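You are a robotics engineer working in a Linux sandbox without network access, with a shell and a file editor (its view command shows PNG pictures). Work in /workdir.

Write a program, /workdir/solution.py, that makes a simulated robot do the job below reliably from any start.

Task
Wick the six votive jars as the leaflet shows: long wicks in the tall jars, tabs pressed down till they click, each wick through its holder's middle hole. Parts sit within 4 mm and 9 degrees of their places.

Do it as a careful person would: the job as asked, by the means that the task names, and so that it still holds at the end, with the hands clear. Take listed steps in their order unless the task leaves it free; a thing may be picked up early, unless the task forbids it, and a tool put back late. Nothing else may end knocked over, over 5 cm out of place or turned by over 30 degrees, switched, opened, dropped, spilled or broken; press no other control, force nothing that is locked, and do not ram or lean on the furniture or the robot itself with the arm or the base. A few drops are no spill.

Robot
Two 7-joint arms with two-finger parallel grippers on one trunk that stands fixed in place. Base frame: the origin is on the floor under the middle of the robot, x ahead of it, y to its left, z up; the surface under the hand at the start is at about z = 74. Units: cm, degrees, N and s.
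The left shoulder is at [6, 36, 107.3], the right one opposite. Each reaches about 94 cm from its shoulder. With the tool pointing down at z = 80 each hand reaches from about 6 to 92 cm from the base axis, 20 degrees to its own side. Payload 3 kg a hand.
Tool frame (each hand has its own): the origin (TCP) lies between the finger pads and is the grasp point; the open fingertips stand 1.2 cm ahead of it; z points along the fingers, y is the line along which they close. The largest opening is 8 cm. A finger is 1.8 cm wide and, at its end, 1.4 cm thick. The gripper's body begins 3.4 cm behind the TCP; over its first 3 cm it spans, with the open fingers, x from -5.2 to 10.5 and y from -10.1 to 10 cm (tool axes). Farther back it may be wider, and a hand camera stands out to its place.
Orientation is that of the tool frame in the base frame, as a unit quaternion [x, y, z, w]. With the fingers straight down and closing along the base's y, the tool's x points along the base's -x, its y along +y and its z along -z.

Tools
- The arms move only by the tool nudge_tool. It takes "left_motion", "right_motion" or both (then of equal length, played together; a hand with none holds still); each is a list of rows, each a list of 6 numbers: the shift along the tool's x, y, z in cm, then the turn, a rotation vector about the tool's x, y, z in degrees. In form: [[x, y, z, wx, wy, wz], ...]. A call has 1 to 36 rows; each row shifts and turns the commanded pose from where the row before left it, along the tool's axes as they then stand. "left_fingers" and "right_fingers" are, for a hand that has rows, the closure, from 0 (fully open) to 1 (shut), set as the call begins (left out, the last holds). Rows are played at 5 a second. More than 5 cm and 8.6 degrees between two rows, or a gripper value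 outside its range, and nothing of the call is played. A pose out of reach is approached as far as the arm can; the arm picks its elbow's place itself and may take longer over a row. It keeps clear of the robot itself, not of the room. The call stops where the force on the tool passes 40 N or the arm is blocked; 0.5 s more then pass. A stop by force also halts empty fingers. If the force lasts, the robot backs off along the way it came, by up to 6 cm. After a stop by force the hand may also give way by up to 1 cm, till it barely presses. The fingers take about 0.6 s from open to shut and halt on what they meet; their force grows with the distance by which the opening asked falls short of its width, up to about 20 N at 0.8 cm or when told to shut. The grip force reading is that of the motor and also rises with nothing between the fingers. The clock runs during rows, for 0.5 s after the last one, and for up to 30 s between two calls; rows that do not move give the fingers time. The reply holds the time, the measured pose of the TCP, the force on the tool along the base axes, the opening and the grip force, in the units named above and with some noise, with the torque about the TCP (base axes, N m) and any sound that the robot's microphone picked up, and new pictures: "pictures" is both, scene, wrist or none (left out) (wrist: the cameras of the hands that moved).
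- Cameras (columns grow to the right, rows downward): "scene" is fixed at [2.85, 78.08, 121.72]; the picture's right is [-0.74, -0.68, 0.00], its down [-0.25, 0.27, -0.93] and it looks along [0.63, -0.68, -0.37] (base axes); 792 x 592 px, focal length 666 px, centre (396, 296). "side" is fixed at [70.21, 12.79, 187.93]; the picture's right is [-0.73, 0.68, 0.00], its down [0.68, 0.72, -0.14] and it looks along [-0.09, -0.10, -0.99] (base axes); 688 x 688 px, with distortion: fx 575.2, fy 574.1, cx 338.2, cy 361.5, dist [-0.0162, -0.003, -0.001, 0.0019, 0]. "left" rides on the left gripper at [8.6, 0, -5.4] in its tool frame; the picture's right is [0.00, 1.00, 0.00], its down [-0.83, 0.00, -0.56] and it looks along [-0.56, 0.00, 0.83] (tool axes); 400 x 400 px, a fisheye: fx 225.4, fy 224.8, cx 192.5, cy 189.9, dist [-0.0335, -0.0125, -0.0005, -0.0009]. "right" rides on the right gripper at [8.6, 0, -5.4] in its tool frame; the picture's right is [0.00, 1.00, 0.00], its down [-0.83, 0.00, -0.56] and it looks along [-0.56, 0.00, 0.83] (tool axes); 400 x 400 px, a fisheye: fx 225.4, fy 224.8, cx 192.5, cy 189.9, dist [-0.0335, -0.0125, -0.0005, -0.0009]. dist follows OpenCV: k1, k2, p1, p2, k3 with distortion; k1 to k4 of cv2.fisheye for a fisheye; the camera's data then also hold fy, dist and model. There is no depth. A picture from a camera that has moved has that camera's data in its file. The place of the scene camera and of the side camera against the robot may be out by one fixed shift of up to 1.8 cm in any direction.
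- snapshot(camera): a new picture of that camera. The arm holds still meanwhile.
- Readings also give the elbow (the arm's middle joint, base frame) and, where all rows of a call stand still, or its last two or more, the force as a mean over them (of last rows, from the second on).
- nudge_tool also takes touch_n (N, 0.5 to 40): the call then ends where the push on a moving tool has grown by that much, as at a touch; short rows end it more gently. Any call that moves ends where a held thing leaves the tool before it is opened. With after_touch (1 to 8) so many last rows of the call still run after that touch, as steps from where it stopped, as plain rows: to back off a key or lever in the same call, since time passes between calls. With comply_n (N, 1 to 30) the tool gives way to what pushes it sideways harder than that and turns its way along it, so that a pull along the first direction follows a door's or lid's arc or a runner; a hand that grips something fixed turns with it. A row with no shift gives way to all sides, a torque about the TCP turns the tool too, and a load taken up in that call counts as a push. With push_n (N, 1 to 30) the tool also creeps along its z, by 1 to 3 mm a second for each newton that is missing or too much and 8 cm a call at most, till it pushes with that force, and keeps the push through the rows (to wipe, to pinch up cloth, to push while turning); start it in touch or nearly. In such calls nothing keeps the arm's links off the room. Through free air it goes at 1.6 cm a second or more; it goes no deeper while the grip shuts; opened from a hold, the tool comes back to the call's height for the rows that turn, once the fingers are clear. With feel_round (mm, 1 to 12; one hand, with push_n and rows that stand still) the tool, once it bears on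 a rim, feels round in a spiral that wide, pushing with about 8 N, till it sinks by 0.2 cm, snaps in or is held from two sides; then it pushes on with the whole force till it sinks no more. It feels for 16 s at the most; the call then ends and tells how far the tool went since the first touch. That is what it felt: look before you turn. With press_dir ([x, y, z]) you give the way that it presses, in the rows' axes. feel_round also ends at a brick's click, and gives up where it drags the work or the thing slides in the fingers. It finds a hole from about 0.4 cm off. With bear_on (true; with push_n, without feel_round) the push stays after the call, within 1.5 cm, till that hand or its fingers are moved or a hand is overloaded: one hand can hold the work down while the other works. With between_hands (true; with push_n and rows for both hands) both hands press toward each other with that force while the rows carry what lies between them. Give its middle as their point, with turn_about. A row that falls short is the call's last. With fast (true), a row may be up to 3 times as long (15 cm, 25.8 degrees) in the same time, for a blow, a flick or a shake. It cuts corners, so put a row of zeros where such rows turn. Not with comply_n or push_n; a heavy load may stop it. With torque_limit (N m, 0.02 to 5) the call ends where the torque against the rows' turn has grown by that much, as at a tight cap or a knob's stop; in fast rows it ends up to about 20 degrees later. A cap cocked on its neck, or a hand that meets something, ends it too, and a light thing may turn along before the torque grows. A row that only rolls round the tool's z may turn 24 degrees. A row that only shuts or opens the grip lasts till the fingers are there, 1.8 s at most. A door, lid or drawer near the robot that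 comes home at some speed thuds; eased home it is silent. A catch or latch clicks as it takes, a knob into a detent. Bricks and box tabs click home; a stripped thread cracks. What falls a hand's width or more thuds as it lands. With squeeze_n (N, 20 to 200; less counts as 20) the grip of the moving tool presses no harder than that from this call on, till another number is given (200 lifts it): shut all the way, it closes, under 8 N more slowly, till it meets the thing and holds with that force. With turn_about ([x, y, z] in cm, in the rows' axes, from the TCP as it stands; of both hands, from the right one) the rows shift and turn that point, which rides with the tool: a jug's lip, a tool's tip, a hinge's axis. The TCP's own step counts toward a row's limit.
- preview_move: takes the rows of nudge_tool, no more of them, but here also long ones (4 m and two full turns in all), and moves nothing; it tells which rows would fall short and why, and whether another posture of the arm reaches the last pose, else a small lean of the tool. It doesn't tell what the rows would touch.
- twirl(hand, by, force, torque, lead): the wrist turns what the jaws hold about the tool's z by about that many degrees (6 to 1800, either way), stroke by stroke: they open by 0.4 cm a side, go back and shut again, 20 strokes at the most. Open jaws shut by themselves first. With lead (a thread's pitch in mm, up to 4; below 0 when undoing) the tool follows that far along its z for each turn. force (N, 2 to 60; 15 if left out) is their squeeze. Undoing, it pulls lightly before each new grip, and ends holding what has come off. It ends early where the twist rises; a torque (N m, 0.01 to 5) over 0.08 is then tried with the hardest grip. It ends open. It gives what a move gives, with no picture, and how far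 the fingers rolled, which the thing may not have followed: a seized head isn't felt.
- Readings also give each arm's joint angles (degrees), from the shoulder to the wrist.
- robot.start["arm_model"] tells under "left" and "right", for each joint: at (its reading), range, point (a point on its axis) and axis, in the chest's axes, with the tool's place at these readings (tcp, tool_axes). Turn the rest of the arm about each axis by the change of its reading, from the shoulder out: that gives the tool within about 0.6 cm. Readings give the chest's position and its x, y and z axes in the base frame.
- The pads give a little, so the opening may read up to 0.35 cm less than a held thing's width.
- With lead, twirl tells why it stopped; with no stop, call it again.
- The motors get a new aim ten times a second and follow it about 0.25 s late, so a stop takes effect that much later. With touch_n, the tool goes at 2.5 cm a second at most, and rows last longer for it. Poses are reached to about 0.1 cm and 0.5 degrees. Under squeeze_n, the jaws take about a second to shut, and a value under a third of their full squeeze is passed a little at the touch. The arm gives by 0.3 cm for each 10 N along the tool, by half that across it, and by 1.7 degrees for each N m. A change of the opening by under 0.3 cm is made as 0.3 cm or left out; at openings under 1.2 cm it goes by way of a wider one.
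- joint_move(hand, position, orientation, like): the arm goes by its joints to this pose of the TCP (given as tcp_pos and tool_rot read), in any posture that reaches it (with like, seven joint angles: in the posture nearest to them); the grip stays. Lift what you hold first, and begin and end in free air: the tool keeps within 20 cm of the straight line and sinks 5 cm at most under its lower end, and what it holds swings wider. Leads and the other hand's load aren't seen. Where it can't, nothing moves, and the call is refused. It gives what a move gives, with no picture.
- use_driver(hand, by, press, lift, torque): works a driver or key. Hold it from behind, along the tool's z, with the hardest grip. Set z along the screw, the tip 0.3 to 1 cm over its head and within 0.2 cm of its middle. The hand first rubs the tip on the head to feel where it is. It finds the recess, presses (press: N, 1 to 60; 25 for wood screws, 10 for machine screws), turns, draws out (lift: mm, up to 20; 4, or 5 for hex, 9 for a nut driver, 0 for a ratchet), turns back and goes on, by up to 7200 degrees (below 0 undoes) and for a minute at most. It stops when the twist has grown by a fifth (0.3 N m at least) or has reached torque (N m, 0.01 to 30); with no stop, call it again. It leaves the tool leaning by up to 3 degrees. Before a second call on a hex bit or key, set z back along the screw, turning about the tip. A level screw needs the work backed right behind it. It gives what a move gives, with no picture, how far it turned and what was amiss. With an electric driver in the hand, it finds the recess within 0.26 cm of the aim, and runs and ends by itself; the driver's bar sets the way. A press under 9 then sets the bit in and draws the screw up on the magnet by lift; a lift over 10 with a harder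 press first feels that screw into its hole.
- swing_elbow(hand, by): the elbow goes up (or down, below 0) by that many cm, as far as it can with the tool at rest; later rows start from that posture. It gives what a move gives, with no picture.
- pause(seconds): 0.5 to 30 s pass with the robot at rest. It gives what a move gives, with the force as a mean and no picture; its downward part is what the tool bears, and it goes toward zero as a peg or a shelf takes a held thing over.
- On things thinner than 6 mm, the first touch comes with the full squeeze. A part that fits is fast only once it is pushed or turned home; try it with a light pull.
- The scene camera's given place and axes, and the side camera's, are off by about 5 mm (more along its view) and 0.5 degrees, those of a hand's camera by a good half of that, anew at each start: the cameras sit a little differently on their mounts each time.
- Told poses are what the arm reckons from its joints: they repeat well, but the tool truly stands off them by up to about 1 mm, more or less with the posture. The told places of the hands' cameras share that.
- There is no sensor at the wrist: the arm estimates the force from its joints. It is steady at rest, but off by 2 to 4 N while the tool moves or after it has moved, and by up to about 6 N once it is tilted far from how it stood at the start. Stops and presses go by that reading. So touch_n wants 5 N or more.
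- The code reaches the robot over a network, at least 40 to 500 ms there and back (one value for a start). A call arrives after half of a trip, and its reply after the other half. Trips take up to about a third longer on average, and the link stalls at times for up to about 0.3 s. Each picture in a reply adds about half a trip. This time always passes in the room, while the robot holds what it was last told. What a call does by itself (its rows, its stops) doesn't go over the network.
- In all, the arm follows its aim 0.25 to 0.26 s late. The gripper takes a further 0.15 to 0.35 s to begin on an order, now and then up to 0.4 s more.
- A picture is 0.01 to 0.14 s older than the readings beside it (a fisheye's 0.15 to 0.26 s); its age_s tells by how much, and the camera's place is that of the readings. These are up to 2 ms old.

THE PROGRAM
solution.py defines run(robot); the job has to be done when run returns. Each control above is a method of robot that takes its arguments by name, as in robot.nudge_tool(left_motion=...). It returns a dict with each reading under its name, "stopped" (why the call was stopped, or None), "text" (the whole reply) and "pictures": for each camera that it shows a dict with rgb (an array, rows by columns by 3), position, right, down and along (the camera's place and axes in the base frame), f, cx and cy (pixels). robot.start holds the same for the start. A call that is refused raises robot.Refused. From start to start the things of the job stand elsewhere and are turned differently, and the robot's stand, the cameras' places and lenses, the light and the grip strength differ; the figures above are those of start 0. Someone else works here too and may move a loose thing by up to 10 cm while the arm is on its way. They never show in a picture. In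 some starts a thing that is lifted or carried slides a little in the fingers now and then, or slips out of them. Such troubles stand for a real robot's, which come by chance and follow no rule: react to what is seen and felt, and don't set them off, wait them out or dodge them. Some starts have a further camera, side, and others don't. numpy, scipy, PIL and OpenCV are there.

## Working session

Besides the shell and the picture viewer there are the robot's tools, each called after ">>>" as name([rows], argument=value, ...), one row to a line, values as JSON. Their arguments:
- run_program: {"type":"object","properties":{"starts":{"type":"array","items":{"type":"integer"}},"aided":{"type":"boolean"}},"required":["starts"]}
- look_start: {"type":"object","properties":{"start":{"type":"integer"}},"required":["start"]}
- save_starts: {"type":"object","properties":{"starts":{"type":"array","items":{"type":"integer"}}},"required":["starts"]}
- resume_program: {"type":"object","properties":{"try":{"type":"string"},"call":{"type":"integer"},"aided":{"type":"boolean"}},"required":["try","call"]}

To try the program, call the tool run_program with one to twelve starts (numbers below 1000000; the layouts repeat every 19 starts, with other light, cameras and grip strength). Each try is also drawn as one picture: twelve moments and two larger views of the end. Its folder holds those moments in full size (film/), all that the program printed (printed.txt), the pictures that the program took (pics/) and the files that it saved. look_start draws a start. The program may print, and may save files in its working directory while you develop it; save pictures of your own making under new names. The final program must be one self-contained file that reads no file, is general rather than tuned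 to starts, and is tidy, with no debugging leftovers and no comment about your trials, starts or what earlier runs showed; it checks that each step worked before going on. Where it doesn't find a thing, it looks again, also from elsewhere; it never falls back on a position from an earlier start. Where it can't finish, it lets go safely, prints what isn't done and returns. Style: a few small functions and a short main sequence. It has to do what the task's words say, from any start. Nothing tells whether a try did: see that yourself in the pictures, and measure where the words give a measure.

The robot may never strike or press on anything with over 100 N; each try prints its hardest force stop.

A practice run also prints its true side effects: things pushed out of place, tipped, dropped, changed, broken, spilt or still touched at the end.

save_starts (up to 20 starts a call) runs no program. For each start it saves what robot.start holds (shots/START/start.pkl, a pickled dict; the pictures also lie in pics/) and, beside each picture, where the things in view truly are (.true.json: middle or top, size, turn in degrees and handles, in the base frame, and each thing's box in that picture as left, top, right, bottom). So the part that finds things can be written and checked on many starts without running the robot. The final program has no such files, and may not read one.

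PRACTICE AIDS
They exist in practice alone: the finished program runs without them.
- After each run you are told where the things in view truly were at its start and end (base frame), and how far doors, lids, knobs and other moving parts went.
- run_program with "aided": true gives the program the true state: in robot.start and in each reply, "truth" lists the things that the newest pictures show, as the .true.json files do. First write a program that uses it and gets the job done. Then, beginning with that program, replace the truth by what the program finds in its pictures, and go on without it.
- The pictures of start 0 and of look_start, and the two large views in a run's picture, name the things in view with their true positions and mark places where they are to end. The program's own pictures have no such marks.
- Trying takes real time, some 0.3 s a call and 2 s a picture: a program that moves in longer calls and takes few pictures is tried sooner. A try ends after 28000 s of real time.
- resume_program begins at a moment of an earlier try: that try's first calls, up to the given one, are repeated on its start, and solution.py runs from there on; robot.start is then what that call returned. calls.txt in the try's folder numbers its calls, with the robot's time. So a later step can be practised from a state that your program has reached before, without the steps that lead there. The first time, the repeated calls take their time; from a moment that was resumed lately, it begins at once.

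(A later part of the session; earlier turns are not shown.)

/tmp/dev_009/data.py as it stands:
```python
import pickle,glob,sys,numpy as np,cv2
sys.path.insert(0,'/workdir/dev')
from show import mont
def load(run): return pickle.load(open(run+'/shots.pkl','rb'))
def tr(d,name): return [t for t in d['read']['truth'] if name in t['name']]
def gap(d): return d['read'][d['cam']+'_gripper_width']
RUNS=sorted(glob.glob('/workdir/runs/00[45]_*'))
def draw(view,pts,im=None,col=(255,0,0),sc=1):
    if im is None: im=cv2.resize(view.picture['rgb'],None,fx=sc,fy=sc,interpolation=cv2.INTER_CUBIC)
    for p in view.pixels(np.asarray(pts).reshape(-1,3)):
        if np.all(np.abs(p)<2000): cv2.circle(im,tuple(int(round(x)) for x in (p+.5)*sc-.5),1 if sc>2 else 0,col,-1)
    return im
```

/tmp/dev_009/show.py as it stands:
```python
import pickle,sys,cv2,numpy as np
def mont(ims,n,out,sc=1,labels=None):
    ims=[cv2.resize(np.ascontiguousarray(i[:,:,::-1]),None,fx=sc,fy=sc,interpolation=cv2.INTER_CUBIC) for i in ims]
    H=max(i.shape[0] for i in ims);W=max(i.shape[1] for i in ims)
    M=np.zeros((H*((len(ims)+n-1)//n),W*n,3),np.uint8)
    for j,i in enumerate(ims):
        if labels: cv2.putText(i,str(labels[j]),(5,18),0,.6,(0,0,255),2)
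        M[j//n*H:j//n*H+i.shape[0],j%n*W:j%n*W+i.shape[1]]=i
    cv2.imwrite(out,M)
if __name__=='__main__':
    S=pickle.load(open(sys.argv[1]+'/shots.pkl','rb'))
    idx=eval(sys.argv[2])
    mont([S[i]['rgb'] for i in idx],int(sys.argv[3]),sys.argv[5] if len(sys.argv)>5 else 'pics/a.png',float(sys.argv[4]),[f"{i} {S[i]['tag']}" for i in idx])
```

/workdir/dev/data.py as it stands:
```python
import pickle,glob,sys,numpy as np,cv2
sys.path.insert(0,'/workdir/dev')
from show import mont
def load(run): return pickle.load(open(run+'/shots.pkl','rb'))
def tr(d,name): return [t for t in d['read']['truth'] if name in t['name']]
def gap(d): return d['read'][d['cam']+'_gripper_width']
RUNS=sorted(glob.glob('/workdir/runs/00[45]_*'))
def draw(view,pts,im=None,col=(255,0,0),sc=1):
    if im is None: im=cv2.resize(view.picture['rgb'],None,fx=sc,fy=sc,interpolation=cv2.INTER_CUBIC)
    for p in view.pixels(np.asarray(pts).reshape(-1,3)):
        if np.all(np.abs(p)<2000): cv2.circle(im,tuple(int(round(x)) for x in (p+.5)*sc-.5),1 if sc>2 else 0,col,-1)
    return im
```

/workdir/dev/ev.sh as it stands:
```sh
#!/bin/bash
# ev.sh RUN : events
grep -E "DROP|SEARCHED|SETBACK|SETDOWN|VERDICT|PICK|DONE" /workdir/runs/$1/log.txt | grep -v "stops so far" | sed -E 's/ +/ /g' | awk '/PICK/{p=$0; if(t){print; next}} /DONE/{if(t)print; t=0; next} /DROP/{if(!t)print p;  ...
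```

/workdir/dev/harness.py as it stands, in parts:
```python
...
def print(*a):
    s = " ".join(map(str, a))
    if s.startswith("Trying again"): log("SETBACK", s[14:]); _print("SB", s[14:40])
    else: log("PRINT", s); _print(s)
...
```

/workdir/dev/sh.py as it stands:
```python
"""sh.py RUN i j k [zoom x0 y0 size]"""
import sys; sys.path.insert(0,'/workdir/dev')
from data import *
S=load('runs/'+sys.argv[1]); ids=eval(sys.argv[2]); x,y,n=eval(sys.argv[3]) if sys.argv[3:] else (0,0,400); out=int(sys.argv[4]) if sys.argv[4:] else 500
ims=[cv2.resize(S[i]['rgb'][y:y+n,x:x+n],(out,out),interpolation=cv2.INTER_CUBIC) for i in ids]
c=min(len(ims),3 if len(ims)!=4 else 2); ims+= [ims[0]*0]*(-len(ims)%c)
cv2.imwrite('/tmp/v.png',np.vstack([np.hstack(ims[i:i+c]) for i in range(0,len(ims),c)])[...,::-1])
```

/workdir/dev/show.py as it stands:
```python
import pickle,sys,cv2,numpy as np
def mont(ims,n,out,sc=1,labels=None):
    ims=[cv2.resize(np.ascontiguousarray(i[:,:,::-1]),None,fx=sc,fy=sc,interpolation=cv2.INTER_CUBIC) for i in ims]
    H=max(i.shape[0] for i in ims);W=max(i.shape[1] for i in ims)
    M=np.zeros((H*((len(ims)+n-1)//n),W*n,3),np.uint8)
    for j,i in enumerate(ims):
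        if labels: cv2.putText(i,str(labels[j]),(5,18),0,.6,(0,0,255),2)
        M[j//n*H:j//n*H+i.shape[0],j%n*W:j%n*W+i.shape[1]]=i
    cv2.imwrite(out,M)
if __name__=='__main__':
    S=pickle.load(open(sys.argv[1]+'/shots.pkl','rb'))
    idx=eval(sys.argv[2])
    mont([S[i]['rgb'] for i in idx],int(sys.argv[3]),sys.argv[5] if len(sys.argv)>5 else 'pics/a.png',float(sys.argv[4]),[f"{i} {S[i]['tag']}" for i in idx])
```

```bash
cd /workdir; sed -n 262,300p runs/015_start64/log.txt | cut -c1-235; echo; sed -n 262,292p runs/015_start65/log.txt | cut -c1-235
```

```text
 626.0 #341 PICK right <holder [ 57.36 -27.79  76.45] y-154 l0 s0.00 | err [ 0.16  0.11 -0.05] dy0> (0, 0, -0.1) [ 57.36 -27.79  77.45  26.15   0.  ] gap 2.6 skew 0 cost 0.2
 632.5 #343    shot 70 right [ 57.36 -27.79  83.03  26.15   0.  ] assemble/fit_all/advance/pick
 632.5 #343    confirm <holder [ 57.36 -27.79  76.45] y-154 l0 s0.00 | err [ 0.16  0.11 -0.05] dy0> -> <holder [ 57.28 -27.84  76.45] y-154 l0 s0.70 | err [ 0.08  0.06 -0.05] dy0>
 636.2 #346    lower left -0.02 [ 0.3 -1.  -0.3] 
 638.0 #347    got 1.34 <holder [ 57.3  -27.89  76.45] y-154 l0 s0.70 | err [ 0.    0.11 -0.05] dy0>
 645.1 #350    shot 71 right [54.24  7.55 88.44 77.38  0.16] assemble/fit_all/advance/thread_holder/looks_from
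 647.4 #352    shot 72 right [61.08  6.05 88.44 77.38  0.16] assemble/fit_all/advance/thread_holder/looks_from
 647.4 #352    load <holder [61.11  6.   87.6 ] y-103 l0 s0.70 | err [ 0.01  0.1  -0.  ] dy0> -> <holder [61.14  5.99 87.6 ] y-103 l0 s0.44 | err [ 0.04  0.09 -0.  ] dy0>
 647.4 #352    confirm <tall jar [57.66  6.82 78.9 ] y-0 l0 s0.38 | err [0.06 0.02 0.  ]> -> <tall jar [57.64  6.82 78.9 ] y-0 l0 s0.20 | err [0.04 0.02 0.  ]>
 647.4 #352    confirm <long wick [57.66  6.82 80.45] y0 l0 s0.00 | err [ 0.06  0.02 -0.05]> -> <long wick [57.66  6.9  80.45] y0 l0 s0.54 | err [ 0.06  0.1  -0.05]>
 651.6 #355    lower left -0.09 [-1.   0.5 -1.2] <holder [57.67  6.83 82.96] y-102 l0 s0.44 | err [-0.03  0.13  0.06] dy1>
 656.5 #359    shot 73 right [57.62  6.85 89.02 77.38  0.16] assemble/fit_all/advance/thread_holder/release
 656.5 #359    confirm <holder [57.65  6.86 82.45] y-102 l0 s0.00 | err [-0.05  0.26 -4.95] dy1 tilt1> -> <holder [57.67  6.62 82.45] y-99 l0 s0.32 | err [-0.03  0.02 -4.95] dy4 tilt1>
 656.5 #359 DONE thread_holder
 678.5 #365    shot 74 left [ 59.19  10.12  93.07 -69.91 -25.  ] assemble/inspect/measure_board/look_at/looks_from
 684.9 #367    shot 75 left [ 60.09  12.07  92.41  20.09 -25.  ] assemble/inspect/measure_board/look_at/looks_from
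 684.9 #367    confirm <board [58.67 11.54 75.1 ] y168 l0 s0.42 | err [-0.03 -0.26  0.  ] dy-0> -> <board [58.64 11.68 75.1 ] y168 l0 s0.48 | err [-0.06 -0.12  0.  ] dy0>
 684.9 #367 board <board [58.64 11.68 75.1 ] y168 l0 s0.48 | err [-0.06 -0.12  0.  ] dy0>
 684.9 #367    confirm <holder [67.38  5.21 82.45] y-99 l0 s0.56 | err [ 0.08  0.41 -0.05] dy2> -> <holder [67.54  5.08 82.45] y-99 l0 s0.31 | err [ 0.24  0.28 -0.05] dy2>
 684.9 #367    confirm <holder [57.68  6.75 82.45] y-99 l0 s0.32 | err [-9.62  1.95 -0.05] dy2> -> None
 691.9 #369    shot 76 left [ 57.5    7.39  94.33 -74.51 -10.  ] assemble/inspect/look_at/looks_from
 698.4 #371    shot 77 left [ 57.04   6.57  94.33  15.49 -10.  ] assemble/inspect/look_at/looks_from
 698.4 #371    confirm <holder [57.68  6.75 82.45] y-99 l0 s0.32 | err [-9.62  1.95 -0.05] dy2> -> None
 698.4 #371    confirm <holder [47.76  8.99 82.45] y-101 l0 s0.58 | err [-0.04  0.19 -0.05] dy1> -> <holder [47.83  8.65 82.45] y-102 l0 s0.72 | err [ 0.03 -0.15 -0.05] dy0>
 698.4 #371    confirm <holder [69.41 14.48 80.05] y-102 l0 s0.56 | err [-0.09  0.08 -0.05] dy0> -> <holder [69.55 14.27 80.05] y-102 l0 s0.35 | err [ 0.05 -0.13 -0.05] dy0>
 698.4 #371    confirm <holder [59.64 16.81 80.05] y-102 l0 s0.54 | err [-0.06  0.31 -0.05] dy1> -> <holder [59.72 16.37 80.05] y-102 l0 s0.57 | err [ 0.02 -0.13 -0.05] dy1>
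 698.4 #371    confirm <holder [49.65 18.8  80.05] y-102 l0 s0.53 | err [-0.05  0.2  -0.05] dy1> -> <holder [49.7  18.47 80.05] y-103 l0 s0.67 | err [ 0.   -0.13 -0.05] dy0>
 698.4 #371 SEARCH holder [57.68  6.75 82.45] []
 703.3 #373    shot 78 left [ 60.03   5.42  95.15 -29.51 -30.  ] assemble/fit_all/advance/recover/search/look_at/looks_from
 708.5 #375    shot 79 left [ 57.62  13.89  94.1  -89.51   0.  ] assemble/fit_all/advance/recover/search/look_at/looks_from
 716.6 #377    shot 80 left [51.53  3.13 93.97 30.49  0.  ] assemble/fit_all/advance/recover/search/look_at/looks_from
 716.6 #377    likeliest 
        <holder [72.25 14.54 79.78] y167 l54 s0.46 | err [ 2.75  0.14 -0.32] dy89 tilt0> 
        <holder [69.66 14.13 81.65] y-179 l33 s0.35 | err [ 0.16 -0.27  1.55] dy-77 tilt0> 
        <holder [69.64 11.6  81.49] y50 l26 s0.30 | err [ 0.14 -2.8   1.39] dy-28 tilt0>
 750.1 #379    shot 81 left [ 72.04  13.9   91.56  72.05 -10.  ] assemble/fit_all/advance/recover/search/examine/look_at/looks_from
 756.6 #381    shot 82 left [ 71.61  14.74  91.24 -17.95 -10.  ] assemble/fit_all/advance/recover/search/examine/look_at/looks_from
 763.2 #383    shot 83 left [  72.45   15.17   91.21 -107.95  -10.  ] assemble/fit_all/advance/recover/search/examine/look_at/looks_from
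 763.2 #383    likeliest 

 603.8 #338 PICK left <holder [47.36  1.47 76.45] y167 l0 s0.00 | err [ 0.06  0.07 -0.05] dy-0> (0, 0, -0.1) [ 47.36   1.47  77.45 -13.36   0.  ] gap 2.6 skew 0 cost 5.6
 608.0 #340    shot 70 left [ 47.36   1.47  83.66 -13.36   0.  ] assemble/fit_all/advance/pick
 608.0 #340    confirm <holder [47.36  1.47 76.45] y167 l0 s0.00 | err [ 0.06  0.07 -0.05] dy-0> -> <holder [47.46  1.37 76.45] y166 l0 s0.75 | err [ 0.16 -0.03 -0.05] dy-1>
 611.7 #343    lower left -0.01 [-0.4 -1.   1.1] 
 613.5 #344    got 1.39 <holder [47.47  1.41 76.45] y166 l0 s0.75 | err [ 0.17  0.01 -0.05] dy-1>
 617.8 #347    shot 71 left [50.43 15.16 86.04 -2.37 -0.11] assemble/fit_all/advance/thread_holder/looks_from
 620.0 #349    shot 72 left [50.13  8.16 86.04 -2.37 -0.11] assemble/fit_all/advance/thread_holder/looks_from
 620.0 #349    load <holder [50.14  8.17 85.04] y178 l0 s0.75 | err [ 0.14 -0.03  0.04] dy-0> -> <holder [50.14  8.09 85.04] y178 l0 s0.42 | err [ 0.14 -0.11  0.04] dy-0>
 620.0 #349    confirm <short jar [50.33 11.66 77.7 ] y-1 l0 s0.68 | err [0.03 0.16 0.  ]> -> <short jar [50.41 11.51 77.7 ] y-1 l0 s0.54 | err [0.11 0.01 0.  ]>
 620.0 #349    confirm <short wick [50.33 11.66 79.25] y0 l0 s0.00> -> <short wick [50.23 11.47 79.25] y0 l0 s0.50>
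 624.2 #352    lower left 0.0 [-1.9 -2.5  0.4] <holder [50.4  11.47 80.65] y177 l0 s0.42 | err [ 0.2  -0.03 -0.05] dy0>
 628.8 #356    shot 73 left [50.28 11.58 86.67 -2.37 -0.11] assemble/fit_all/advance/thread_holder/release
 628.8 #356    confirm <holder [50.32 11.49 80.05] y178 l0 s0.00 | err [ 0.02 -0.11 -0.05] dy1> -> <holder [50.76 11.47 80.05] y177 l0 s0.34 | err [ 0.46 -0.13 -0.05] dy0>
 628.8 #356 DONE thread_holder
 634.3 #359    shot 74 left [ 56.41  19.96  92.35 -61.49 -25.  ] assemble/inspect/measure_board/look_at/looks_from
 640.7 #361    shot 75 left [ 57.02  22.01  92.35  28.51 -25.  ] assemble/inspect/measure_board/look_at/looks_from
 640.7 #361    confirm <board [55.69 21.29 75.1 ] y88 l0 s0.43 | err [-0.01 -0.11  0.  ] dy-0> -> <board [55.73 21.36 75.1 ] y87 l0 s0.44 | err [ 0.03 -0.04  0.  ] dy-1>
 640.7 #361 board <board [55.73 21.36 75.1 ] y87 l0 s0.44 | err [ 0.03 -0.04  0.  ] dy-1>
 640.7 #361    confirm <holder [60.74 11.14 82.45] y177 l0 s0.49 | err [ 0.34 -0.06 -0.05] dy-1> -> <holder [60.55 11.11 82.45] y177 l0 s0.55 | err [ 0.15 -0.09 -0.05] dy-1>
 640.7 #361    confirm <holder [61.2  21.05 82.45] y176 l0 s0.26 | err [ 1.    4.05 -1.25] dy8> -> None
 647.4 #363    shot 76 left [ 60.87  21.63  94.33 -60.15 -10.  ] assemble/inspect/look_at/looks_from
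 653.8 #365    shot 77 left [ 60.62  20.72  94.33  29.85 -10.  ] assemble/inspect/look_at/looks_from
 653.8 #365    confirm <holder [61.2  21.05 82.45] y176 l0 s0.26 | err [ 1.    4.05 -1.25] dy8> -> None
 653.8 #365    confirm <holder [61.46 31.32 82.45] y176 l0 s0.49 | err [ 0.26 -0.08 -0.05] dy-1> -> <holder [61.39 31.27 82.45] y176 l0 s0.49 | err [ 0.19 -0.13 -0.05] dy-1>
 653.8 #365    confirm <holder [50.69 11.59 80.05] y177 l0 s0.34 | err [ 0.39 -0.01 -0.05] dy-0> -> <holder [50.42 11.48 80.05] y177 l0 s0.72 | err [ 0.12 -0.12 -0.05] dy0>
 653.8 #365    confirm <holder [50.77 21.51 80.05] y177 l0 s0.36 | err [ 0.17  0.01 -0.05] dy-0> -> <holder [50.77 21.39 80.05] y177 l0 s0.67 | err [ 0.17 -0.11 -0.05] dy0>
 653.8 #365    confirm <holder [50.71 31.61 80.05] y177 l0 s0.29 | err [-0.09  0.11 -0.05] dy0> -> <holder [50.94 31.5  80.05] y177 l0 s0.62 | err [ 0.14 -0.   -0.05] dy0>
 653.8 #365 SEARCH holder [61.2  21.05 82.45] [([60.2, 17.0, 83.7], -12.0, 0)]
 658.6 #367    shot 78 left [ 63.8   20.35  95.15 -15.15 -30.  ] assemble/fit_all/advance/recover/search/look_at/looks_from
 663.8 #369    shot 79 left [ 59.37  27.95  94.1  -75.15   0.  ] assemble/fit_all/advance/recover/search/look_at/looks_from
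 671.8 #371    shot 80 left [56.14 16.02 93.97 44.85  0.  ] assemble/fit_all/advance/recover/search/look_at/looks_from
```

```bash
cd /workdir; python - <<'E'
import sys; sys.path.insert(0,'dev')
from data import *
for run,ids,c in (('015_start64',(72,73,74),(57.6,6.8)),('015_start65',range(60,74),(60.7,21))):
  S=load('runs/'+run)
  for i in ids:
    r=S[i]['read']; m=S[i]['cam']; print(run,i,S[i]['tag'][-20:],m,r[m+'_tcp_pos'],r[m+'_gripper_width'],r[m+'_finger_force'],r[m+'_mean force'],[(t['name'][:8],t['centre'],t['tilt']) for t in r['truth'] if np.hypot(*(np.array(t['centre'][:2])-c))<5.5 and 'board' not in t['name']])
E
python dev/sh.py 015_start64 "[72,73]" "(80,120,260)" 700
```

```text
015_start64 72 ad_holder/looks_from right [61.11, 5.98, 88.59] 1.34 32.8 [-1.31, -1.45, -0.03] [('tall vot', [57.6, 6.8, 78.9], 0), ('small wi', [61.1, 5.9, 87.6], 0), ('long wic', [57.6, 6.8, 80.5], 0)]
015_start64 73 hread_holder/release right [57.67, 6.75, 88.92] 1.92 0.0 [0.43, -0.92, -1.82] [('tall vot', [57.7, 6.6, 83.8], 1), ('small wi', [57.7, 6.6, 87.4], 1), ('long wic', [57.7, 6.7, 85.4], 1)]
015_start64 74 d/look_at/looks_from left [59.12, 10.05, 93.04] 1.98 0.1 [1.54, 2.0, -1.01] []
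015_start65 60 ad_holder/looks_from left [60.52, 17.67, 88.45] 1.36 25.7 [-1.13, 1.41, -2.65] [('tall vot', [60.6, 21.2, 78.9], 0), ('small wi', [60.4, 17.7, 87.6], 0), ('long wic', [60.6, 21.2, 80.5], 0)]
015_start65 61 hread_holder/release left [60.74, 21.23, 88.93] 1.88 0.1 [-0.82, -0.51, -2.28] [('tall vot', [60.7, 21.2, 83.9], 2), ('small wi', [60.7, 21.2, 87.5], 2), ('long wic', [60.7, 21.2, 85.4], 2)]
015_start65 62 fit_all/advance/pick left [43.52, -15.3, 82.95] 2.58 0.1 [-0.79, -0.25, -0.08] [('tall vot', [60.3, 17.0, 80.1], 0), ('small wi', [60.2, 17.0, 83.7], 0), ('long wic', [60.3, 17.0, 81.7], 0)]
015_start65 63 ad_holder/looks_from left [50.88, 25.08, 86.0] 1.36 26.1 [-1.96, -0.96, -0.38] [('tall vot', [60.3, 17.0, 80.1], 0), ('small wi', [60.2, 17.0, 83.7], 0), ('long wic', [60.3, 17.0, 81.7], 0)]
015_start65 64 ad_holder/looks_from left [50.6, 18.08, 86.01] 1.36 26.5 [-1.34, 0.07, -0.25] [('tall vot', [60.3, 17.0, 80.1], 0), ('small wi', [60.2, 17.0, 83.7], 0), ('long wic', [60.3, 17.0, 81.7], 0)]
015_start65 65 hread_holder/release left [50.64, 21.38, 86.76] 1.96 0.1 [-1.23, 0.31, -2.3] [('tall vot', [60.3, 17.0, 80.1], 0), ('small wi', [60.2, 17.0, 83.7], 0), ('long wic', [60.3, 17.0, 81.7], 0)]
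015_start65 66 fit_all/advance/pick left [42.41, -19.43, 82.64] 2.56 0.0 [-1.83, 0.4, -0.26] [('tall vot', [60.3, 17.0, 80.1], 0), ('small wi', [60.2, 17.0, 83.7], 0), ('long wic', [60.3, 17.0, 81.7], 0)]
015_start65 67 ad_holder/looks_from left [60.41, 14.84, 88.54] 1.39 25.8 [-0.63, -1.1, -1.21] [('tall vot', [60.3, 17.0, 80.1], 0), ('small wi', [60.2, 17.0, 83.7], 0), ('long wic', [60.3, 17.0, 81.7], 0)]
015_start65 68 ad_holder/looks_from left [60.22, 7.84, 88.53] 1.39 26.3 [-0.78, 0.36, -0.47] [('tall vot', [60.3, 17.0, 80.1], 0), ('small wi', [60.2, 17.0, 83.7], 0), ('long wic', [60.3, 17.0, 81.7], 0)]
015_start65 69 hread_holder/release left [60.47, 11.26, 89.1] 1.99 0.1 [-1.4, -0.98, -1.35] [('tall vot', [60.3, 17.0, 80.1], 0), ('small wi', [60.2, 17.0, 83.7], 0), ('long wic', [60.3, 17.0, 81.7], 0)]
015_start65 70 fit_all/advance/pick left [47.45, 1.46, 83.59] 2.59 0.0 [-1.08, -0.63, -0.04] [('tall vot', [60.3, 17.0, 80.1], 0), ('small wi', [60.2, 17.0, 83.7], 0), ('long wic', [60.3, 17.0, 81.7], 0)]
015_start65 71 ad_holder/looks_from left [50.36, 15.08, 86.1] 1.39 26.3 [-1.97, -0.36, -1.0] [('tall vot', [60.3, 17.0, 80.1], 0), ('small wi', [60.2, 17.0, 83.7], 0), ('long wic', [60.3, 17.0, 81.7], 0)]
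015_start65 72 ad_holder/looks_from left [50.09, 8.17, 86.03] 1.39 26.7 [-1.39, 0.37, -1.26] [('tall vot', [60.3, 17.0, 80.1], 0), ('small wi', [60.2, 17.0, 83.7], 0), ('long wic', [60.3, 17.0, 81.7], 0)]
015_start65 73 hread_holder/release left [50.31, 11.53, 86.64] 1.99 0.0 [-1.01, 0.41, -1.37] [('tall vot', [60.3, 17.0, 80.1], 0), ('small wi', [60.2, 17.0, 83.7], 0), ('long wic', [60.3, 17.0, 81.7], 0)]
```

View /tmp/v.png

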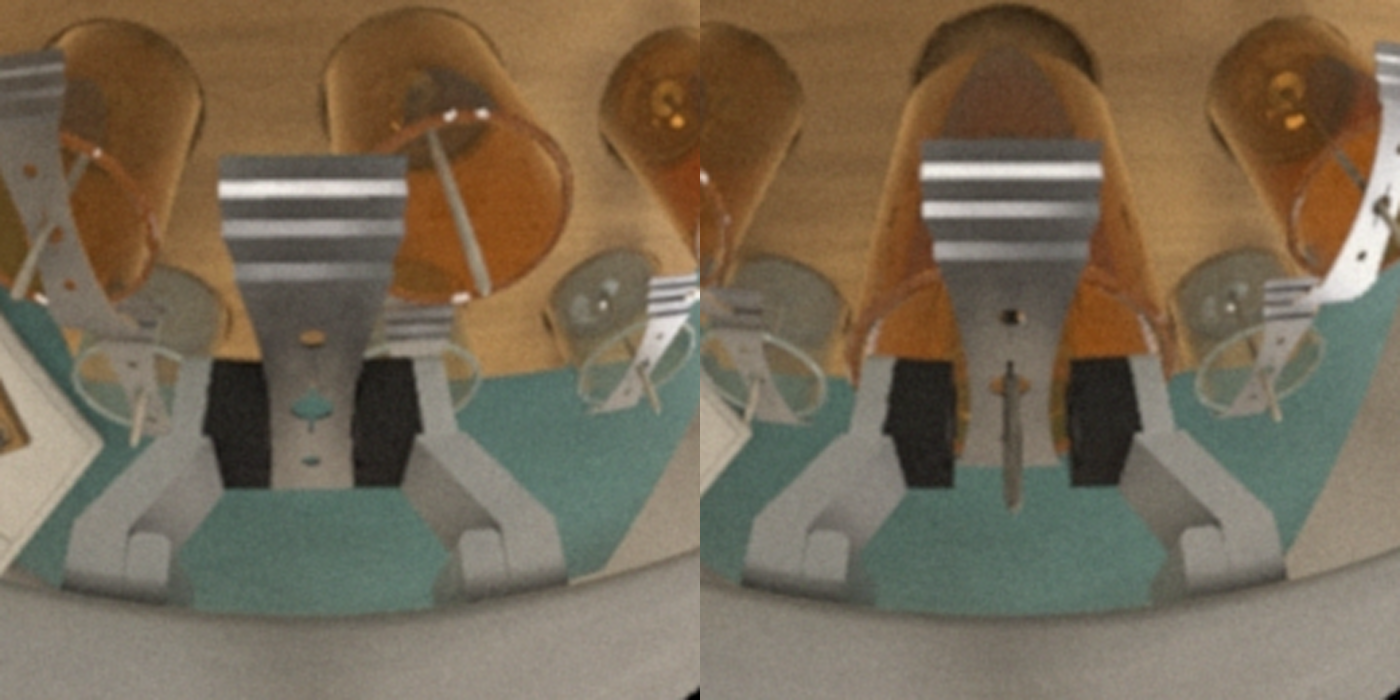

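```bash
cd /workdir; grep -n '"holder": Handling' -A3 dev/bak/p2.py | cut -c1-150; n=$(grep -n "slipped" runs/015_start56/log.txt | head -1 | cut -d: -f1); sed -n "$((n-6)),$((n+45))p" runs/015_start56/log.txt | cut -c1-250
```

```text
467:    "holder": Handling([((0, 0, -0.1), 1.35, 0, 0), ((2, 0, -0.1), 1.75, 0, 0.7), ((-2, 0, -0.1), 1.75, 0, 0.7),
468-                        ((3.8, 0, -0.6), 2.3, 0, 1.7), ((-3.8, 0, -0.6), 2.3, 0, 1.7), ((0, 0, -0.07), 7.0, 90, 5)],
469-                       (25, -25), (0.3, 0.15, 0.06), (1.25, 0.5), 0.45)}
470-TILTS = (-70, -60, -52, -45, -38, -30, -20, -10, 0, 10, 20, 30, 38, 45)
 422.1 #227 PICK left <short wick [72.34 -9.93 78.55] y0 l0 s0.62> (0, 0, -0.7) [ 72.23  -9.87  82.04 -30.    10.  ] gap 2.41 skew 0 cost 1.3
 429.2 #230    shot 48 left [ 72.23  -9.87  87.04 -30.    10.  ] assemble/fit_all/advance/pick
 429.2 #230    confirm <short wick [72.34 -9.93 78.55] y0 l0 s0.62> -> <short wick [ 72.32 -10.03  78.55] y0 l0 s0.62>
 432.7 #233    lower left 0.0 [ 0.7 -1.2  0.4] 
 434.6 #234    got 0.17 <short wick [ 72.32 -10.04  78.55] y0 l0 s0.62>
 436.0 #235    !! [] stopped in row 2 (left hand): the held thing left the tool; the commanded pose is now the 
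 437.8 #236 SETBACK a part slipped out of the fingers.
 437.8 #236 SEARCH short wick [72.3  -9.97 81.54] []
 441.9 #239    shot 49 left [ 67.99  -6.98  94.6  -34.74  -6.  ] assemble/fit_all/advance/recover/search/look_at/looks_from
 446.8 #241    shot 50 left [ 72.89  -2.86  94.04 -94.74   0.  ] assemble/fit_all/advance/recover/search/look_at/looks_from
 454.8 #243    shot 51 left [ 65.84 -13.01  93.96  25.26   0.  ] assemble/fit_all/advance/recover/search/look_at/looks_from
 454.8 #243    likeliest 
        <short wick [72.12 -9.99 78.55] y0 l0 s0.57> 
        <short wick [61.3  -7.95 76.01] y-23 l94 s0.46> 
        <short wick [ 61.58 -12.26  76.02] y-14 l94 s0.44>
 489.1 #245    shot 52 left [ 72.56  -8.32  90.5   75.18 -22.  ] assemble/fit_all/advance/recover/search/examine/look_at/looks_from
 497.0 #247    shot 53 left [ 69.64  -8.26  89.66 -34.82   2.  ] assemble/fit_all/advance/recover/search/examine/look_at/looks_from
 504.8 #249    shot 54 left [  70.71  -10.98   89.87 -144.82  -22.  ] assemble/fit_all/advance/recover/search/examine/look_at/looks_from
 504.8 #249    likeliest 
        <short wick [72.06 -9.95 78.93] y0 l2 s0.61>
 504.8 #249 SEARCHED <short wick [72.06 -9.95 78.93] y0 l2 s0.61>
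 504.8 #250    preview short left hand would fall short: row 1 (row 1: the arm is stretched; short by 1.1 cm and 16.0 degrees; another posture of the arm reaches the last pose)
 504.8 #251    preview short left hand would fall short: row 1 (row 1: the arm is stretched; short by 1.1 cm and 16.0 degrees; another posture of the arm reaches the last pose)
 504.8 #251    miss left [ 71.9   -9.82  82.42 -30.    10.  ] a pose is out of reach
 504.8 #252 PICK left <short wick [72.06 -9.95 78.93] y0 l2 s0.61> (0, 0, -0.7) [ 71.95  -9.77  82.42 -60.    10.  ] gap 2.41 skew 0 cost 1.5
 514.6 #253    !! ['left hand out of reach, approached as far as the arm can: row 15 (row 15: joint 4 at its end (1 is at the shoulder); short by 0.2 cm and 6.0 degrees)'] 
 514.6 #253    miss left [ 71.95  -9.77  87.42 -60.    10.  ] the arm was stopped on its way
 514.6 #253 SETBACK the arm was stopped on its way.
 516.9 #255    !! ['left hand out of reach, approached as far as the arm can: row 2 (row 2: joint 4 at its end (1 is at the shoulder); short by 1.5 cm and 1.0 degrees)'] 
 516.9 #255    miss left [ 38.  62. 106.   0.   0.] the arm was stopped on its way
 516.9 #255 SETBACK the arm was stopped on its way.
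 519.1 #257    !! ['left hand out of reach, approached as far as the arm can: row 2 (row 2: joint 4 at its end (1 is at the shoulder); short by 1.3 cm and 1.0 degrees)'] 
 519.1 #257    miss left [ 38.  62. 106.   0.   0.] the arm was stopped on its way
 519.1 #257 SETBACK the arm was stopped on its way.
 521.2 #259    !! ['left hand out of reach, approached as far as the arm can: row 2 (row 2: joint 4 at its end (1 is at the shoulder); short by 1.3 cm and 1.0 degrees)'] 
 521.2 #259    miss left [ 38.  62. 106.   0.   0.] the arm was stopped on its way
 521.2 #259 SETBACK the arm was stopped on its way.
 523.3 #261    !! ['left hand out of reach, approached as far as the arm can: row 2 (row 2: joint 4 at its end (1 is at the shoulder); short by 2.9 cm and 3.0 degrees)'] 
 523.3 #261    miss left [ 38.  62. 106.   0.   0.] the arm was stopped on its way
 523.3 #261 SETBACK the arm was stopped on its way.
 525.3 #263    !! ['left hand out of reach, approached as far as the arm can: row 1 (row 1: joint 4 at its end (1 is at the shoulder); short by 1.4 cm and 1.0 degrees)'] 
 525.3 #263    miss left [ 38.  62. 106.   0.   0.] the arm was stopped on its way
 525.3 #263 SETBACK the arm was stopped on its way.
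 527.2 #265    !! ['left hand out of reach, approached as far as the arm can: row 1 (row 1: joint 4 at its end (1 is at the shoulder); short by 1.4 cm and 1.0 degrees)'] 
 527.2 #265    miss left [ 38.  62. 106.   0.   0.] the arm was stopped on its way
 527.2 #265 SETBACK the arm was stopped on its way.
 529.2 #267    !! ['left hand out of reach, approached as far as the arm can: row 1 (row 1: joint 4 at its end (1 is at the shoulder); short by 1.4 cm and 1.0 degrees)'] 
 529.2 #267    miss left [ 38.  62. 106.   0.   0.] the arm was stopped on its way
 529.2 #267 SETBACK the arm was stopped on its way.
 531.1 #269    !! ['left hand out of reach, approached as far as the arm can: row 1 (row 1: joint 4 at its end (1 is at the shoulder); short by 1.3 cm and 1.0 degrees)'] 
 531.1 #269    miss left [ 38.  62. 106.   0.   0.] the arm was stopped on its way
 531.1 #269 SETBACK the arm was stopped on its way.
```

```bash
cd /workdir; python - <<'E'
import sys; sys.path.insert(0,'dev')
from data import *
S=load('runs/015_start56')
for i in range(47,len(S)):
    r=S[i]['read']; m=S[i]['cam']; print(i,m,np.round(S[i]['aim'],1),r[m+'_joint angles'],r[m+'_elbow'])
import pickle
st=pickle.load(open(sorted(glob.glob('shots/*/start.pkl'))[0],'rb'))
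for j in st['arm_model']['left']['joints'] if isinstance(st['arm_model']['left'],dict) and 'joints' in st['arm_model']['left'] else [st['arm_model']['left']]: print(j)
E
tail -5 runs/015_start56/log.txt | cut -c1-200; grep -c JOINT runs/01[345]*/log.txt | grep -v ":0"; grep -c "out of reach, appr" runs/01[2345]*/log.txt | grep -v ":0"
```

```text
47 left [ 62.3  31.4  89.5 -15.   10.1] [23.8, 15.6, -18.3, 131.1, 14.3, 24.7, -21.0] [21.68, 31.89, 135.6]
48 left [ 72.2  -9.9  87.  -30.   10. ] [41.4, 56.6, -10.4, 64.0, 10.1, 50.1, 0.5] [30.1, 16.71, 117.89]
49 left [ 68.   -7.   94.6 -34.7  -6. ] [39.7, 51.6, -8.9, 57.4, 7.0, 77.4, -2.8] [29.68, 17.91, 120.49]
50 left [ 72.9  -2.9  94.  -94.7   0. ] [29.6, 51.1, 0.9, 59.8, -0.7, 69.1, -64.2] [31.79, 21.2, 120.7]
51 left [ 65.8 -13.   94.   25.3   0. ] [49.4, 52.1, -17.5, 60.0, 14.9, 69.6, 58.7] [27.19, 14.99, 120.51]
52 left [ 72.6  -8.3  90.5  75.2 -22. ] [37.1, 56.8, -13.5, 58.3, 36.5, 64.2, 89.6] [31.8, 18.91, 117.9]
53 left [ 69.6  -8.3  89.7 -34.8   2. ] [41.8, 52.8, -11.2, 64.5, 10.3, 61.7, -4.4] [29.5, 17.19, 119.89]
54 left [  70.7  -11.    89.9 -144.8  -22. ] [42.5, 56.7, -4.2, 58.6, -20.3, 60.8, -94.9] [29.18, 15.5, 117.81]
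{'at': [18.03, 20.29, 2.32, 92.63, -0.88, 67.07, 20.56], 'range': [[-164.0, 164.0], [-99.0, 99.0], [-164.0, 164.0], [6.0, 174.0], [-164.0, 164.0], [-33.0, 179.0], [-209.0, 119.0]], 'point': [[6.0, 36.0, 0.0], [6.0, 36.0, 0.0], [16.42, 32.61, 29.64], [23.67, 29.9, 26.78], [59.84, 16.48, 19.44], [59.84, 16.48, 19.44], [68.09, 13.39, 8.74]], 'axis': [[0.0, 0.0, -1.0], [0.3095, 0.9509, 0.0], [-0.3297, 0.1073, -0.938], [0.3453, 0.9384, -0.014], [-0.8626, 0.3232, 0.3891], [0.3509, 0.9364, 0.0001], [-0.0005, 0.0001, 1.0]], 'slides': [False, False, False, False, False, False, False], 'tcp': [68.09, 13.39, -1.26], 'tool_axes': [[-1.0, -0.0002, -0.0005], [-0.0002, 1.0, -0.0001], [0.0005, -0.0001, -1.0]]}
 565.9 #301    miss left [ 38.  62. 106.   0.   0.] the arm was stopped on its way
 565.9 #301 PRINT Not fitted: ['holder', 'holder', 'holder', 'holder', 'holder', 'short wick', 'holder']
 565.9 #301 VERDICT [('small wick holder', [60.7, 8.6, 76.5], np.float64(13.12), 3.0, 0), ('small wick holder', [60.9, 4.3, 76.5], np.float64(17.34), 3.0, 0), ('small wick holder', [61.1, 0.0, 76.5], 
 565.9 #301 PRINT VERDICT 6 bad; calls 301 clock 566
 565.9 #301 real 501 cpu 86
runs/013_start45/log.txt:1
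runs/013_start46/log.txt:11
runs/013_start51/log.txt:1
runs/015_start51/log.txt:1
runs/015_start64/log.txt:2
runs/015_start66/log.txt:1
runs/012_start41/log.txt:3
runs/013_start51/log.txt:1
runs/015_start56/log.txt:31
runs/015_start66/log.txt:1
```

```bash
cd /workdir; for r in 49 51 66; do echo == $r; dev/ev.sh 015_start$r 200 | head -24; done
```

```text
== 49
 611.7 #298 SETBACK a holder isn't where it was let go.
 706.4 #319 SEARCHED nothing
 706.4 #320 PICK left <holder [ 50. -18.93 76.45] y177 l0 s0.00 | err [-0.1 -0.03 -0.05] dy-0> (0, 0, -0.1) [ 50. -18.93 77.45 -3.4 0. ] gap 2.6 skew 0 cost 0.7
 747.8 #339 DONE thread_holder
 830.5 #386 SETBACK the fingers didn't get hold of a holder.
 897.2 #399 SEARCHED <holder [59.69 21.56 76.66] y76 l0 s0.66 | err [-0.01 0.16 -0.04] dy1>
1032.4 #427 SEARCHED <holder [62.3 23.11 78.87] y-120 l34 s0.61 | err [-0.1 0.11 -0.03] dy1 tilt34>
1032.4 #428 PICK left <holder [62.3 23.11 78.87] y-120 l34 s0.61 | err [-0.1 0.11 -0.03] dy1 tilt34> (0, 0, -0.1) [ 62.36 23.44 79.94 -95.44 10. ] gap 3.58 skew 25 cost 11.5
1046.9 #434 SETDOWN <holder [66. 44. 74.46] y0 l0 s0.00 | err [ 1.5 14.9 -8.04] dy6> 0
1065.8 #445 PICK left <holder [66.19 44.27 74.46] y4 l0 s0.68 | err [-0.01 0.17 -0.04] dy-1> (0, 0, -0.1) [66.19 44.27 75.46 4.31 0. ] gap 2.6 skew 0 cost 0.7
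1095.0 #462 DONE thread_holder
1122.1 #469 VERDICT [('tall votive jar', [64.7, 18.4, 78.7], np.float64(1.36), -118.0, 76), ('small wick holder', [68.5, 16.6, 79.4], np.float64(5.55), -99.0, 65), ('small wick holder', [59.7, 21.4, 7
1122.1 #469 PRINT VERDICT 4 bad; calls 469 clock 1122
== 51
 238.8 #123 SETBACK a short jar has moved.
 238.8 #124 PICK left <short jar [52.67 52.21 76.7 ] y0 l0 s0.74 | err [-0.13 -0.19 0. ]> (0, 0, -0.8) [52.67 52.21 78.6 15. 0. ] gap 8.0 skew 0 cost 0.0
 259.1 #139 DONE seat_jar
274.8 #149 slip
 327.8 #162 SEARCHED <short jar [74.42 56.71 76.7 ] y-0 l0 s0.70 | err [-0.08 -0.09 0. ]>
 327.8 #163 PICK left <short jar [74.42 56.71 76.7 ] y-0 l0 s0.70 | err [-0.08 -0.09 0. ]> (0, 0, -0.8) [74.42 56.71 78.6 15. 0. ] gap 8.0 skew 0 cost 0.0
 336.9 #165 SETBACK a short jar isn't where it was.
 389.4 #178 SEARCHED <short jar [69.33 55.91 76.7 ] y0 l0 s0.71 | err [-0.07 -0.09 0. ]>
 389.4 #179 PICK left <short jar [69.33 55.91 76.7 ] y0 l0 s0.71 | err [-0.07 -0.09 0. ]> (0, 0, -0.8) [69.33 55.91 78.6 15. 0. ] gap 8.0 skew 0 cost 0.0
 417.9 #196 DONE seat_jar
 592.4 #275 SETDOWN <short wick [72. 4. 77.55] y0 l0 s0.00> 30
 619.1 #288 PICK left <short wick [71.82 3.86 77.55] y0 l0 s0.65> (0, 0, -0.7) [ 71.82 3.86 80.9 -30. 0. ] gap 2.41 skew 0 cost 0.3
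 646.5 #302 DONE press_wick
 675.7 #312 SETDOWN <short wick [72. 4. 77.55] y0 l0 s0.00> 30
 701.2 #326 PICK left <short wick [71.97 3.96 77.55] y0 l0 s0.65> (0, 0, -0.7) [ 71.97 3.96 80.9 -30. 0. ] gap 2.41 skew 0 cost 0.3
 727.8 #339 DONE press_wick
 966.3 #465 VERDICT []
 966.3 #465 PRINT VERDICT 0 bad; calls 465 clock 966
== 66
551.6 #257 slip
 620.0 #270 SEARCHED <holder [47.88 3.92 74.45] y-143 l180 s0.71 | err [-0.12 -0.08 -0.05] dy-0 tilt180>
 620.0 #271 PICK left <holder [50.75 -5.94 76.45] y-153 l0 s0.00 | err [ 0.05 -0.14 -0.05] dy0> (0, 0, -0.1) [50.75 -5.94 77.45 27.05 0. ] gap 2.6 skew 0 cost 1.0
 688.6 #290 DONE thread_holder
 730.7 #297 SETDOWN <holder [58. 6. 78.34] y-135 l70 s0.00 | err [9.9 2. 3.84] dy9 tilt180> 45
 755.2 #308 SETBACK a holder isn't where it was let go.
 825.8 #321 SEARCHED <holder [57.77 2.36 74.45] y-131 l180 s0.71 | err [-0.13 -0.14 -0.05] dy-0 tilt180>
 867.0 #333 PICK left <holder [57.77 2.36 74.45] y-131 l180 s0.71 | err [-0.13 -0.14 -0.05] dy-0 tilt180> (-2, 0, -0.1) [ 59.03 3.8 75.43 -131.18 30. ] gap 3.0 skew 0 cost 11.9
1006.9 #340 SETDOWN <holder [64. 10. 78.34] y-135 l70 s0.00 | err [6.1 7.3 3.84] dy-2 tilt180> -135
1041.0 #355 PICK left <holder [64.67 10. 78.34] y-135 l70 s0.52 | err [1.47 1.3 3.84] dy1 tilt0> (2, 0, -0.1) [ 64.58 9.81 81.27 -159.58 30. ] gap 4.02 skew -25 cost 7.9
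1063.9 #363 SETBACK the fingers didn't get hold of a holder.
1136.2 #376 SEARCHED <holder [63.07 8.6 74.46] y45 l0 s0.76 | err [-0.13 -0.1 -0.04] dy1>
1136.2 #377 PICK left <holder [52.71 -9.77 76.45] y-153 l0 s0.00 | err [ 0.11 -0.07 -0.05] dy0> (0, 0, -0.1) [52.71 -9.77 77.45 27.05 0. ] gap 2.6 skew 0 cost 1.0
1176.5 #395 DONE thread_holder
1396.0 #489 VERDICT []
1396.0 #489 PRINT VERDICT 0 bad; calls 489 clock 1396
```

```bash
cd /workdir; grep -n -B12 "SETBACK a holder isn't where it was let go" runs/015_start49/log.txt | cut -c1-220 | head -14; echo; awk '$1>=725 && $1<=760' runs/015_start66/log.txt | cut -c1-240;  awk '$1>=1000 && $1<=1065' runs/015_start66/log.txt | cut -c1-240; grep "out of reach, appr" runs/015_start66/log.txt | cut -c1-240
```

```text
220- 584.4 #282    shot 58 left [ 50.26 -14.64  82.73  -3.4    0.  ] assemble/fit_all/advance/pick
221- 584.4 #282    confirm <holder [ 50.26 -14.64  76.45] y177 l0 s0.00 | err [-0.04 -0.04 -0.05] dy-0> -> <holder [ 50.3  -14.46  76.45] y177 l0 s0.79 | err [-0.    0.14 -0.05] dy-0>
222- 589.8 #285    lower left -0.03 [-1.5 -0.3 -1.8] 
223- 591.7 #286    got 1.34 <holder [ 50.3  -14.46  76.45] y177 l0 s0.79 | err [-0.    0.04 -0.05] dy-0>
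224- 598.9 #289    shot 59 left [63.98 23.09 88.41 -4.74  0.24] assemble/fit_all/advance/thread_holder/looks_from
225- 601.6 #291    shot 60 left [63.4  16.11 88.41 -4.74  0.24] assemble/fit_all/advance/thread_holder/looks_from
226- 601.6 #291    load <holder [63.41 16.09 87.34] y175 l0 s0.79 | err [-0.09  0.09  0.04] dy0> -> <holder [63.42 16.22 87.34] y175 l0 s0.47 | err [-0.08  0.22  0.04] dy0>
227- 601.6 #291    confirm <tall jar [63.63 19.6  78.9 ] y-0 l0 s0.49 | err [-0.17  0.2  -0.  ]> -> <tall jar [63.67 19.56 78.9 ] y-0 l0 s0.41 | err [-0.13  0.16 -0.  ]>
228- 601.6 #291    confirm <long wick [63.63 19.6  80.45] y0 l0 s0.00 | err [-0.17  0.2  -0.05]> -> <long wick [63.75 19.54 80.45] y0 l0 s0.56 | err [-0.05  0.14 -0.05]>
229- 606.3 #294    lower left -0.05 [-2.4  1.8 -1.2] <holder [63.74 19.56 83.  ] y176 l1 s0.47 | err [-0.06  0.16  0.  ] dy-0>
230- 611.7 #298    shot 61 left [63.76 19.41 88.97 -4.74  0.24] assemble/fit_all/advance/thread_holder/release
231- 611.7 #298    confirm <holder [63.71 19.55 82.45] y175 l0 s0.00 | err [-5.89  1.25  0.85] dy11 tilt53> -> None
232: 611.7 #298 SETBACK a holder isn't where it was let go.

 728.9 #296    lower left -0.02 [-0.2  0.4  2.7] 
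 730.7 #297    got 2.31 <holder [47.84  3.92 74.45] y-143 l180 s0.81 | err [-0.26 -0.08 -0.05] dy1 tilt180>
 730.7 #297 SETDOWN <holder [58.    6.   78.34] y-135 l70 s0.00 | err [9.9  2.   3.84] dy9 tilt180> 45
 745.0 #301    shot 62 left [56.18  4.13 84.27 46.3  65.12] assemble/fit_all/advance/set_down
 745.0 #301    load <holder [57.94  5.96 80.89] y-136 l70 s0.81 | err [-0.06 -0.04  0.29] dy-2 tilt70> -> <holder [57.93  5.97 80.89] y-136 l70 s0.49 | err [-0.07 -0.03  0.29] dy-2 tilt70>
 749.8 #304    lower left -0.3 [-0.5 -2.1  2. ] <holder [57.93  5.98 78.63] y-134 l70 s0.49 | err [-0.07 -0.12  0.33] dy-1 tilt70>
 755.2 #308    shot 63 left [56.13  4.1  86.97 46.35 64.96] assemble/fit_all/advance/set_down/release
 755.2 #308    confirm <holder [58.    6.   78.34] y-135 l70 s0.00 | err [0.1  3.5  3.84] dy-4 tilt180> -> None
 755.2 #308 SETBACK a holder isn't where it was let go.
 755.2 #308 SEARCH holder [58.    6.   78.34] [([57.9, 2.5, 74.5], 49.0, 180)]
1000.6 #336    shot 70 left [  59.03    3.8    83.35 -131.18   30.  ] assemble/fit_all/advance/pick
1000.6 #336    confirm <holder [57.77  2.36 74.45] y-131 l180 s0.71 | err [-0.13 -0.14 -0.05] dy-0 tilt180> -> <holder [57.64  2.28 74.45] y-131 l180 s0.75 | err [-0.26 -0.22 -0.05] dy-0 tilt180>
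1004.9 #339    lower left 0.06 [-0.5 -1.3  2.1] 
1006.9 #340    got 1.47 <holder [57.64  2.28 74.45] y-131 l180 s0.75 | err [-0.26 -0.42 -0.05] dy2 tilt180>
1006.9 #340 SETDOWN <holder [64.   10.   78.34] y-135 l70 s0.00 | err [6.1  7.3  3.84] dy-2 tilt180> -135
1016.3 #343    shot 71 left [  62.82    8.83   85.43 -135.14  -80.23] assemble/fit_all/advance/set_down
1016.3 #343    load <holder [64.02 10.08 83.88] y45 l70 s0.75 | err [ 0.12  0.18 -0.42] dy1 tilt70> -> <holder [63.86 10.24 83.88] y45 l70 s0.37 | err [-0.04  0.34 -0.42] dy1 tilt70>
1021.0 #346    !! ['left hand out of reach, approached as far as the arm can: row 7 (row 7: joint 1, 2, 5 at its end (1 is at the shoulder); short by 0.4 cm and 0.0 degrees)'] 
1021.0 #346    lower left -0.55 [-1.4 -1.8  3.1] <holder [64.   10.21 78.38] y45 l70 s0.37 | err [ 0.    0.31 -0.42] dy0 tilt70>
1026.6 #350    shot 72 left [  62.98    8.89   85.69 -135.37  -79.98] assemble/fit_all/advance/set_down/release
1026.6 #350    confirm <holder [64.   10.   78.34] y-135 l70 s0.00 | err [0.8  1.3  3.84] dy1 tilt0> -> <holder [64.67 10.   78.34] y-135 l70 s0.52 | err [1.47 1.3  3.84] dy1 tilt0>
1038.2 #354 JOINT {'hand': 'left', 'position': [37.91, 62.02, 106.1], 'orientation': [0, 1, 0, 0], 'like': [0, 0, 0, 120, 0, 45, 0]} [49.4, -81.8, -62.8, 137.7, -63.9, 101.3, 11.9]
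1041.0 #355 PICK left <holder [64.67 10.   78.34] y-135 l70 s0.52 | err [1.47 1.3  3.84] dy1 tilt0> (2, 0, -0.1) [  64.58    9.81   81.27 -159.58   30.  ] gap 4.02 skew -25 cost 7.9
1055.5 #358    shot 73 left [  64.58    9.81   87.26 -159.58   30.  ] assemble/fit_all/advance/pick
1055.5 #358    confirm <holder [64.67 10.   78.34] y-135 l70 s0.52 | err [1.47 1.3  3.84] dy1 tilt0> -> <holder [65.22  9.75 78.34] y-134 l70 s0.24 | err [2.02 1.05 3.84] dy2 tilt0>
1059.8 #361    lower left 0.04 [-0.3 -2.4 -0.5] 
1063.9 #363 SETBACK the fingers didn't get hold of a holder.
1063.9 #363 SEARCH holder [65.22  9.75 78.34] [([63.2, 8.7, 74.5], -136.0, 0)]
1021.0 #346    !! ['left hand out of reach, approached as far as the arm can: row 7 (row 7: joint 1, 2, 5 at its end (1 is at the shoulder); short by 0.4 cm and 0.0 degrees)'] 
```

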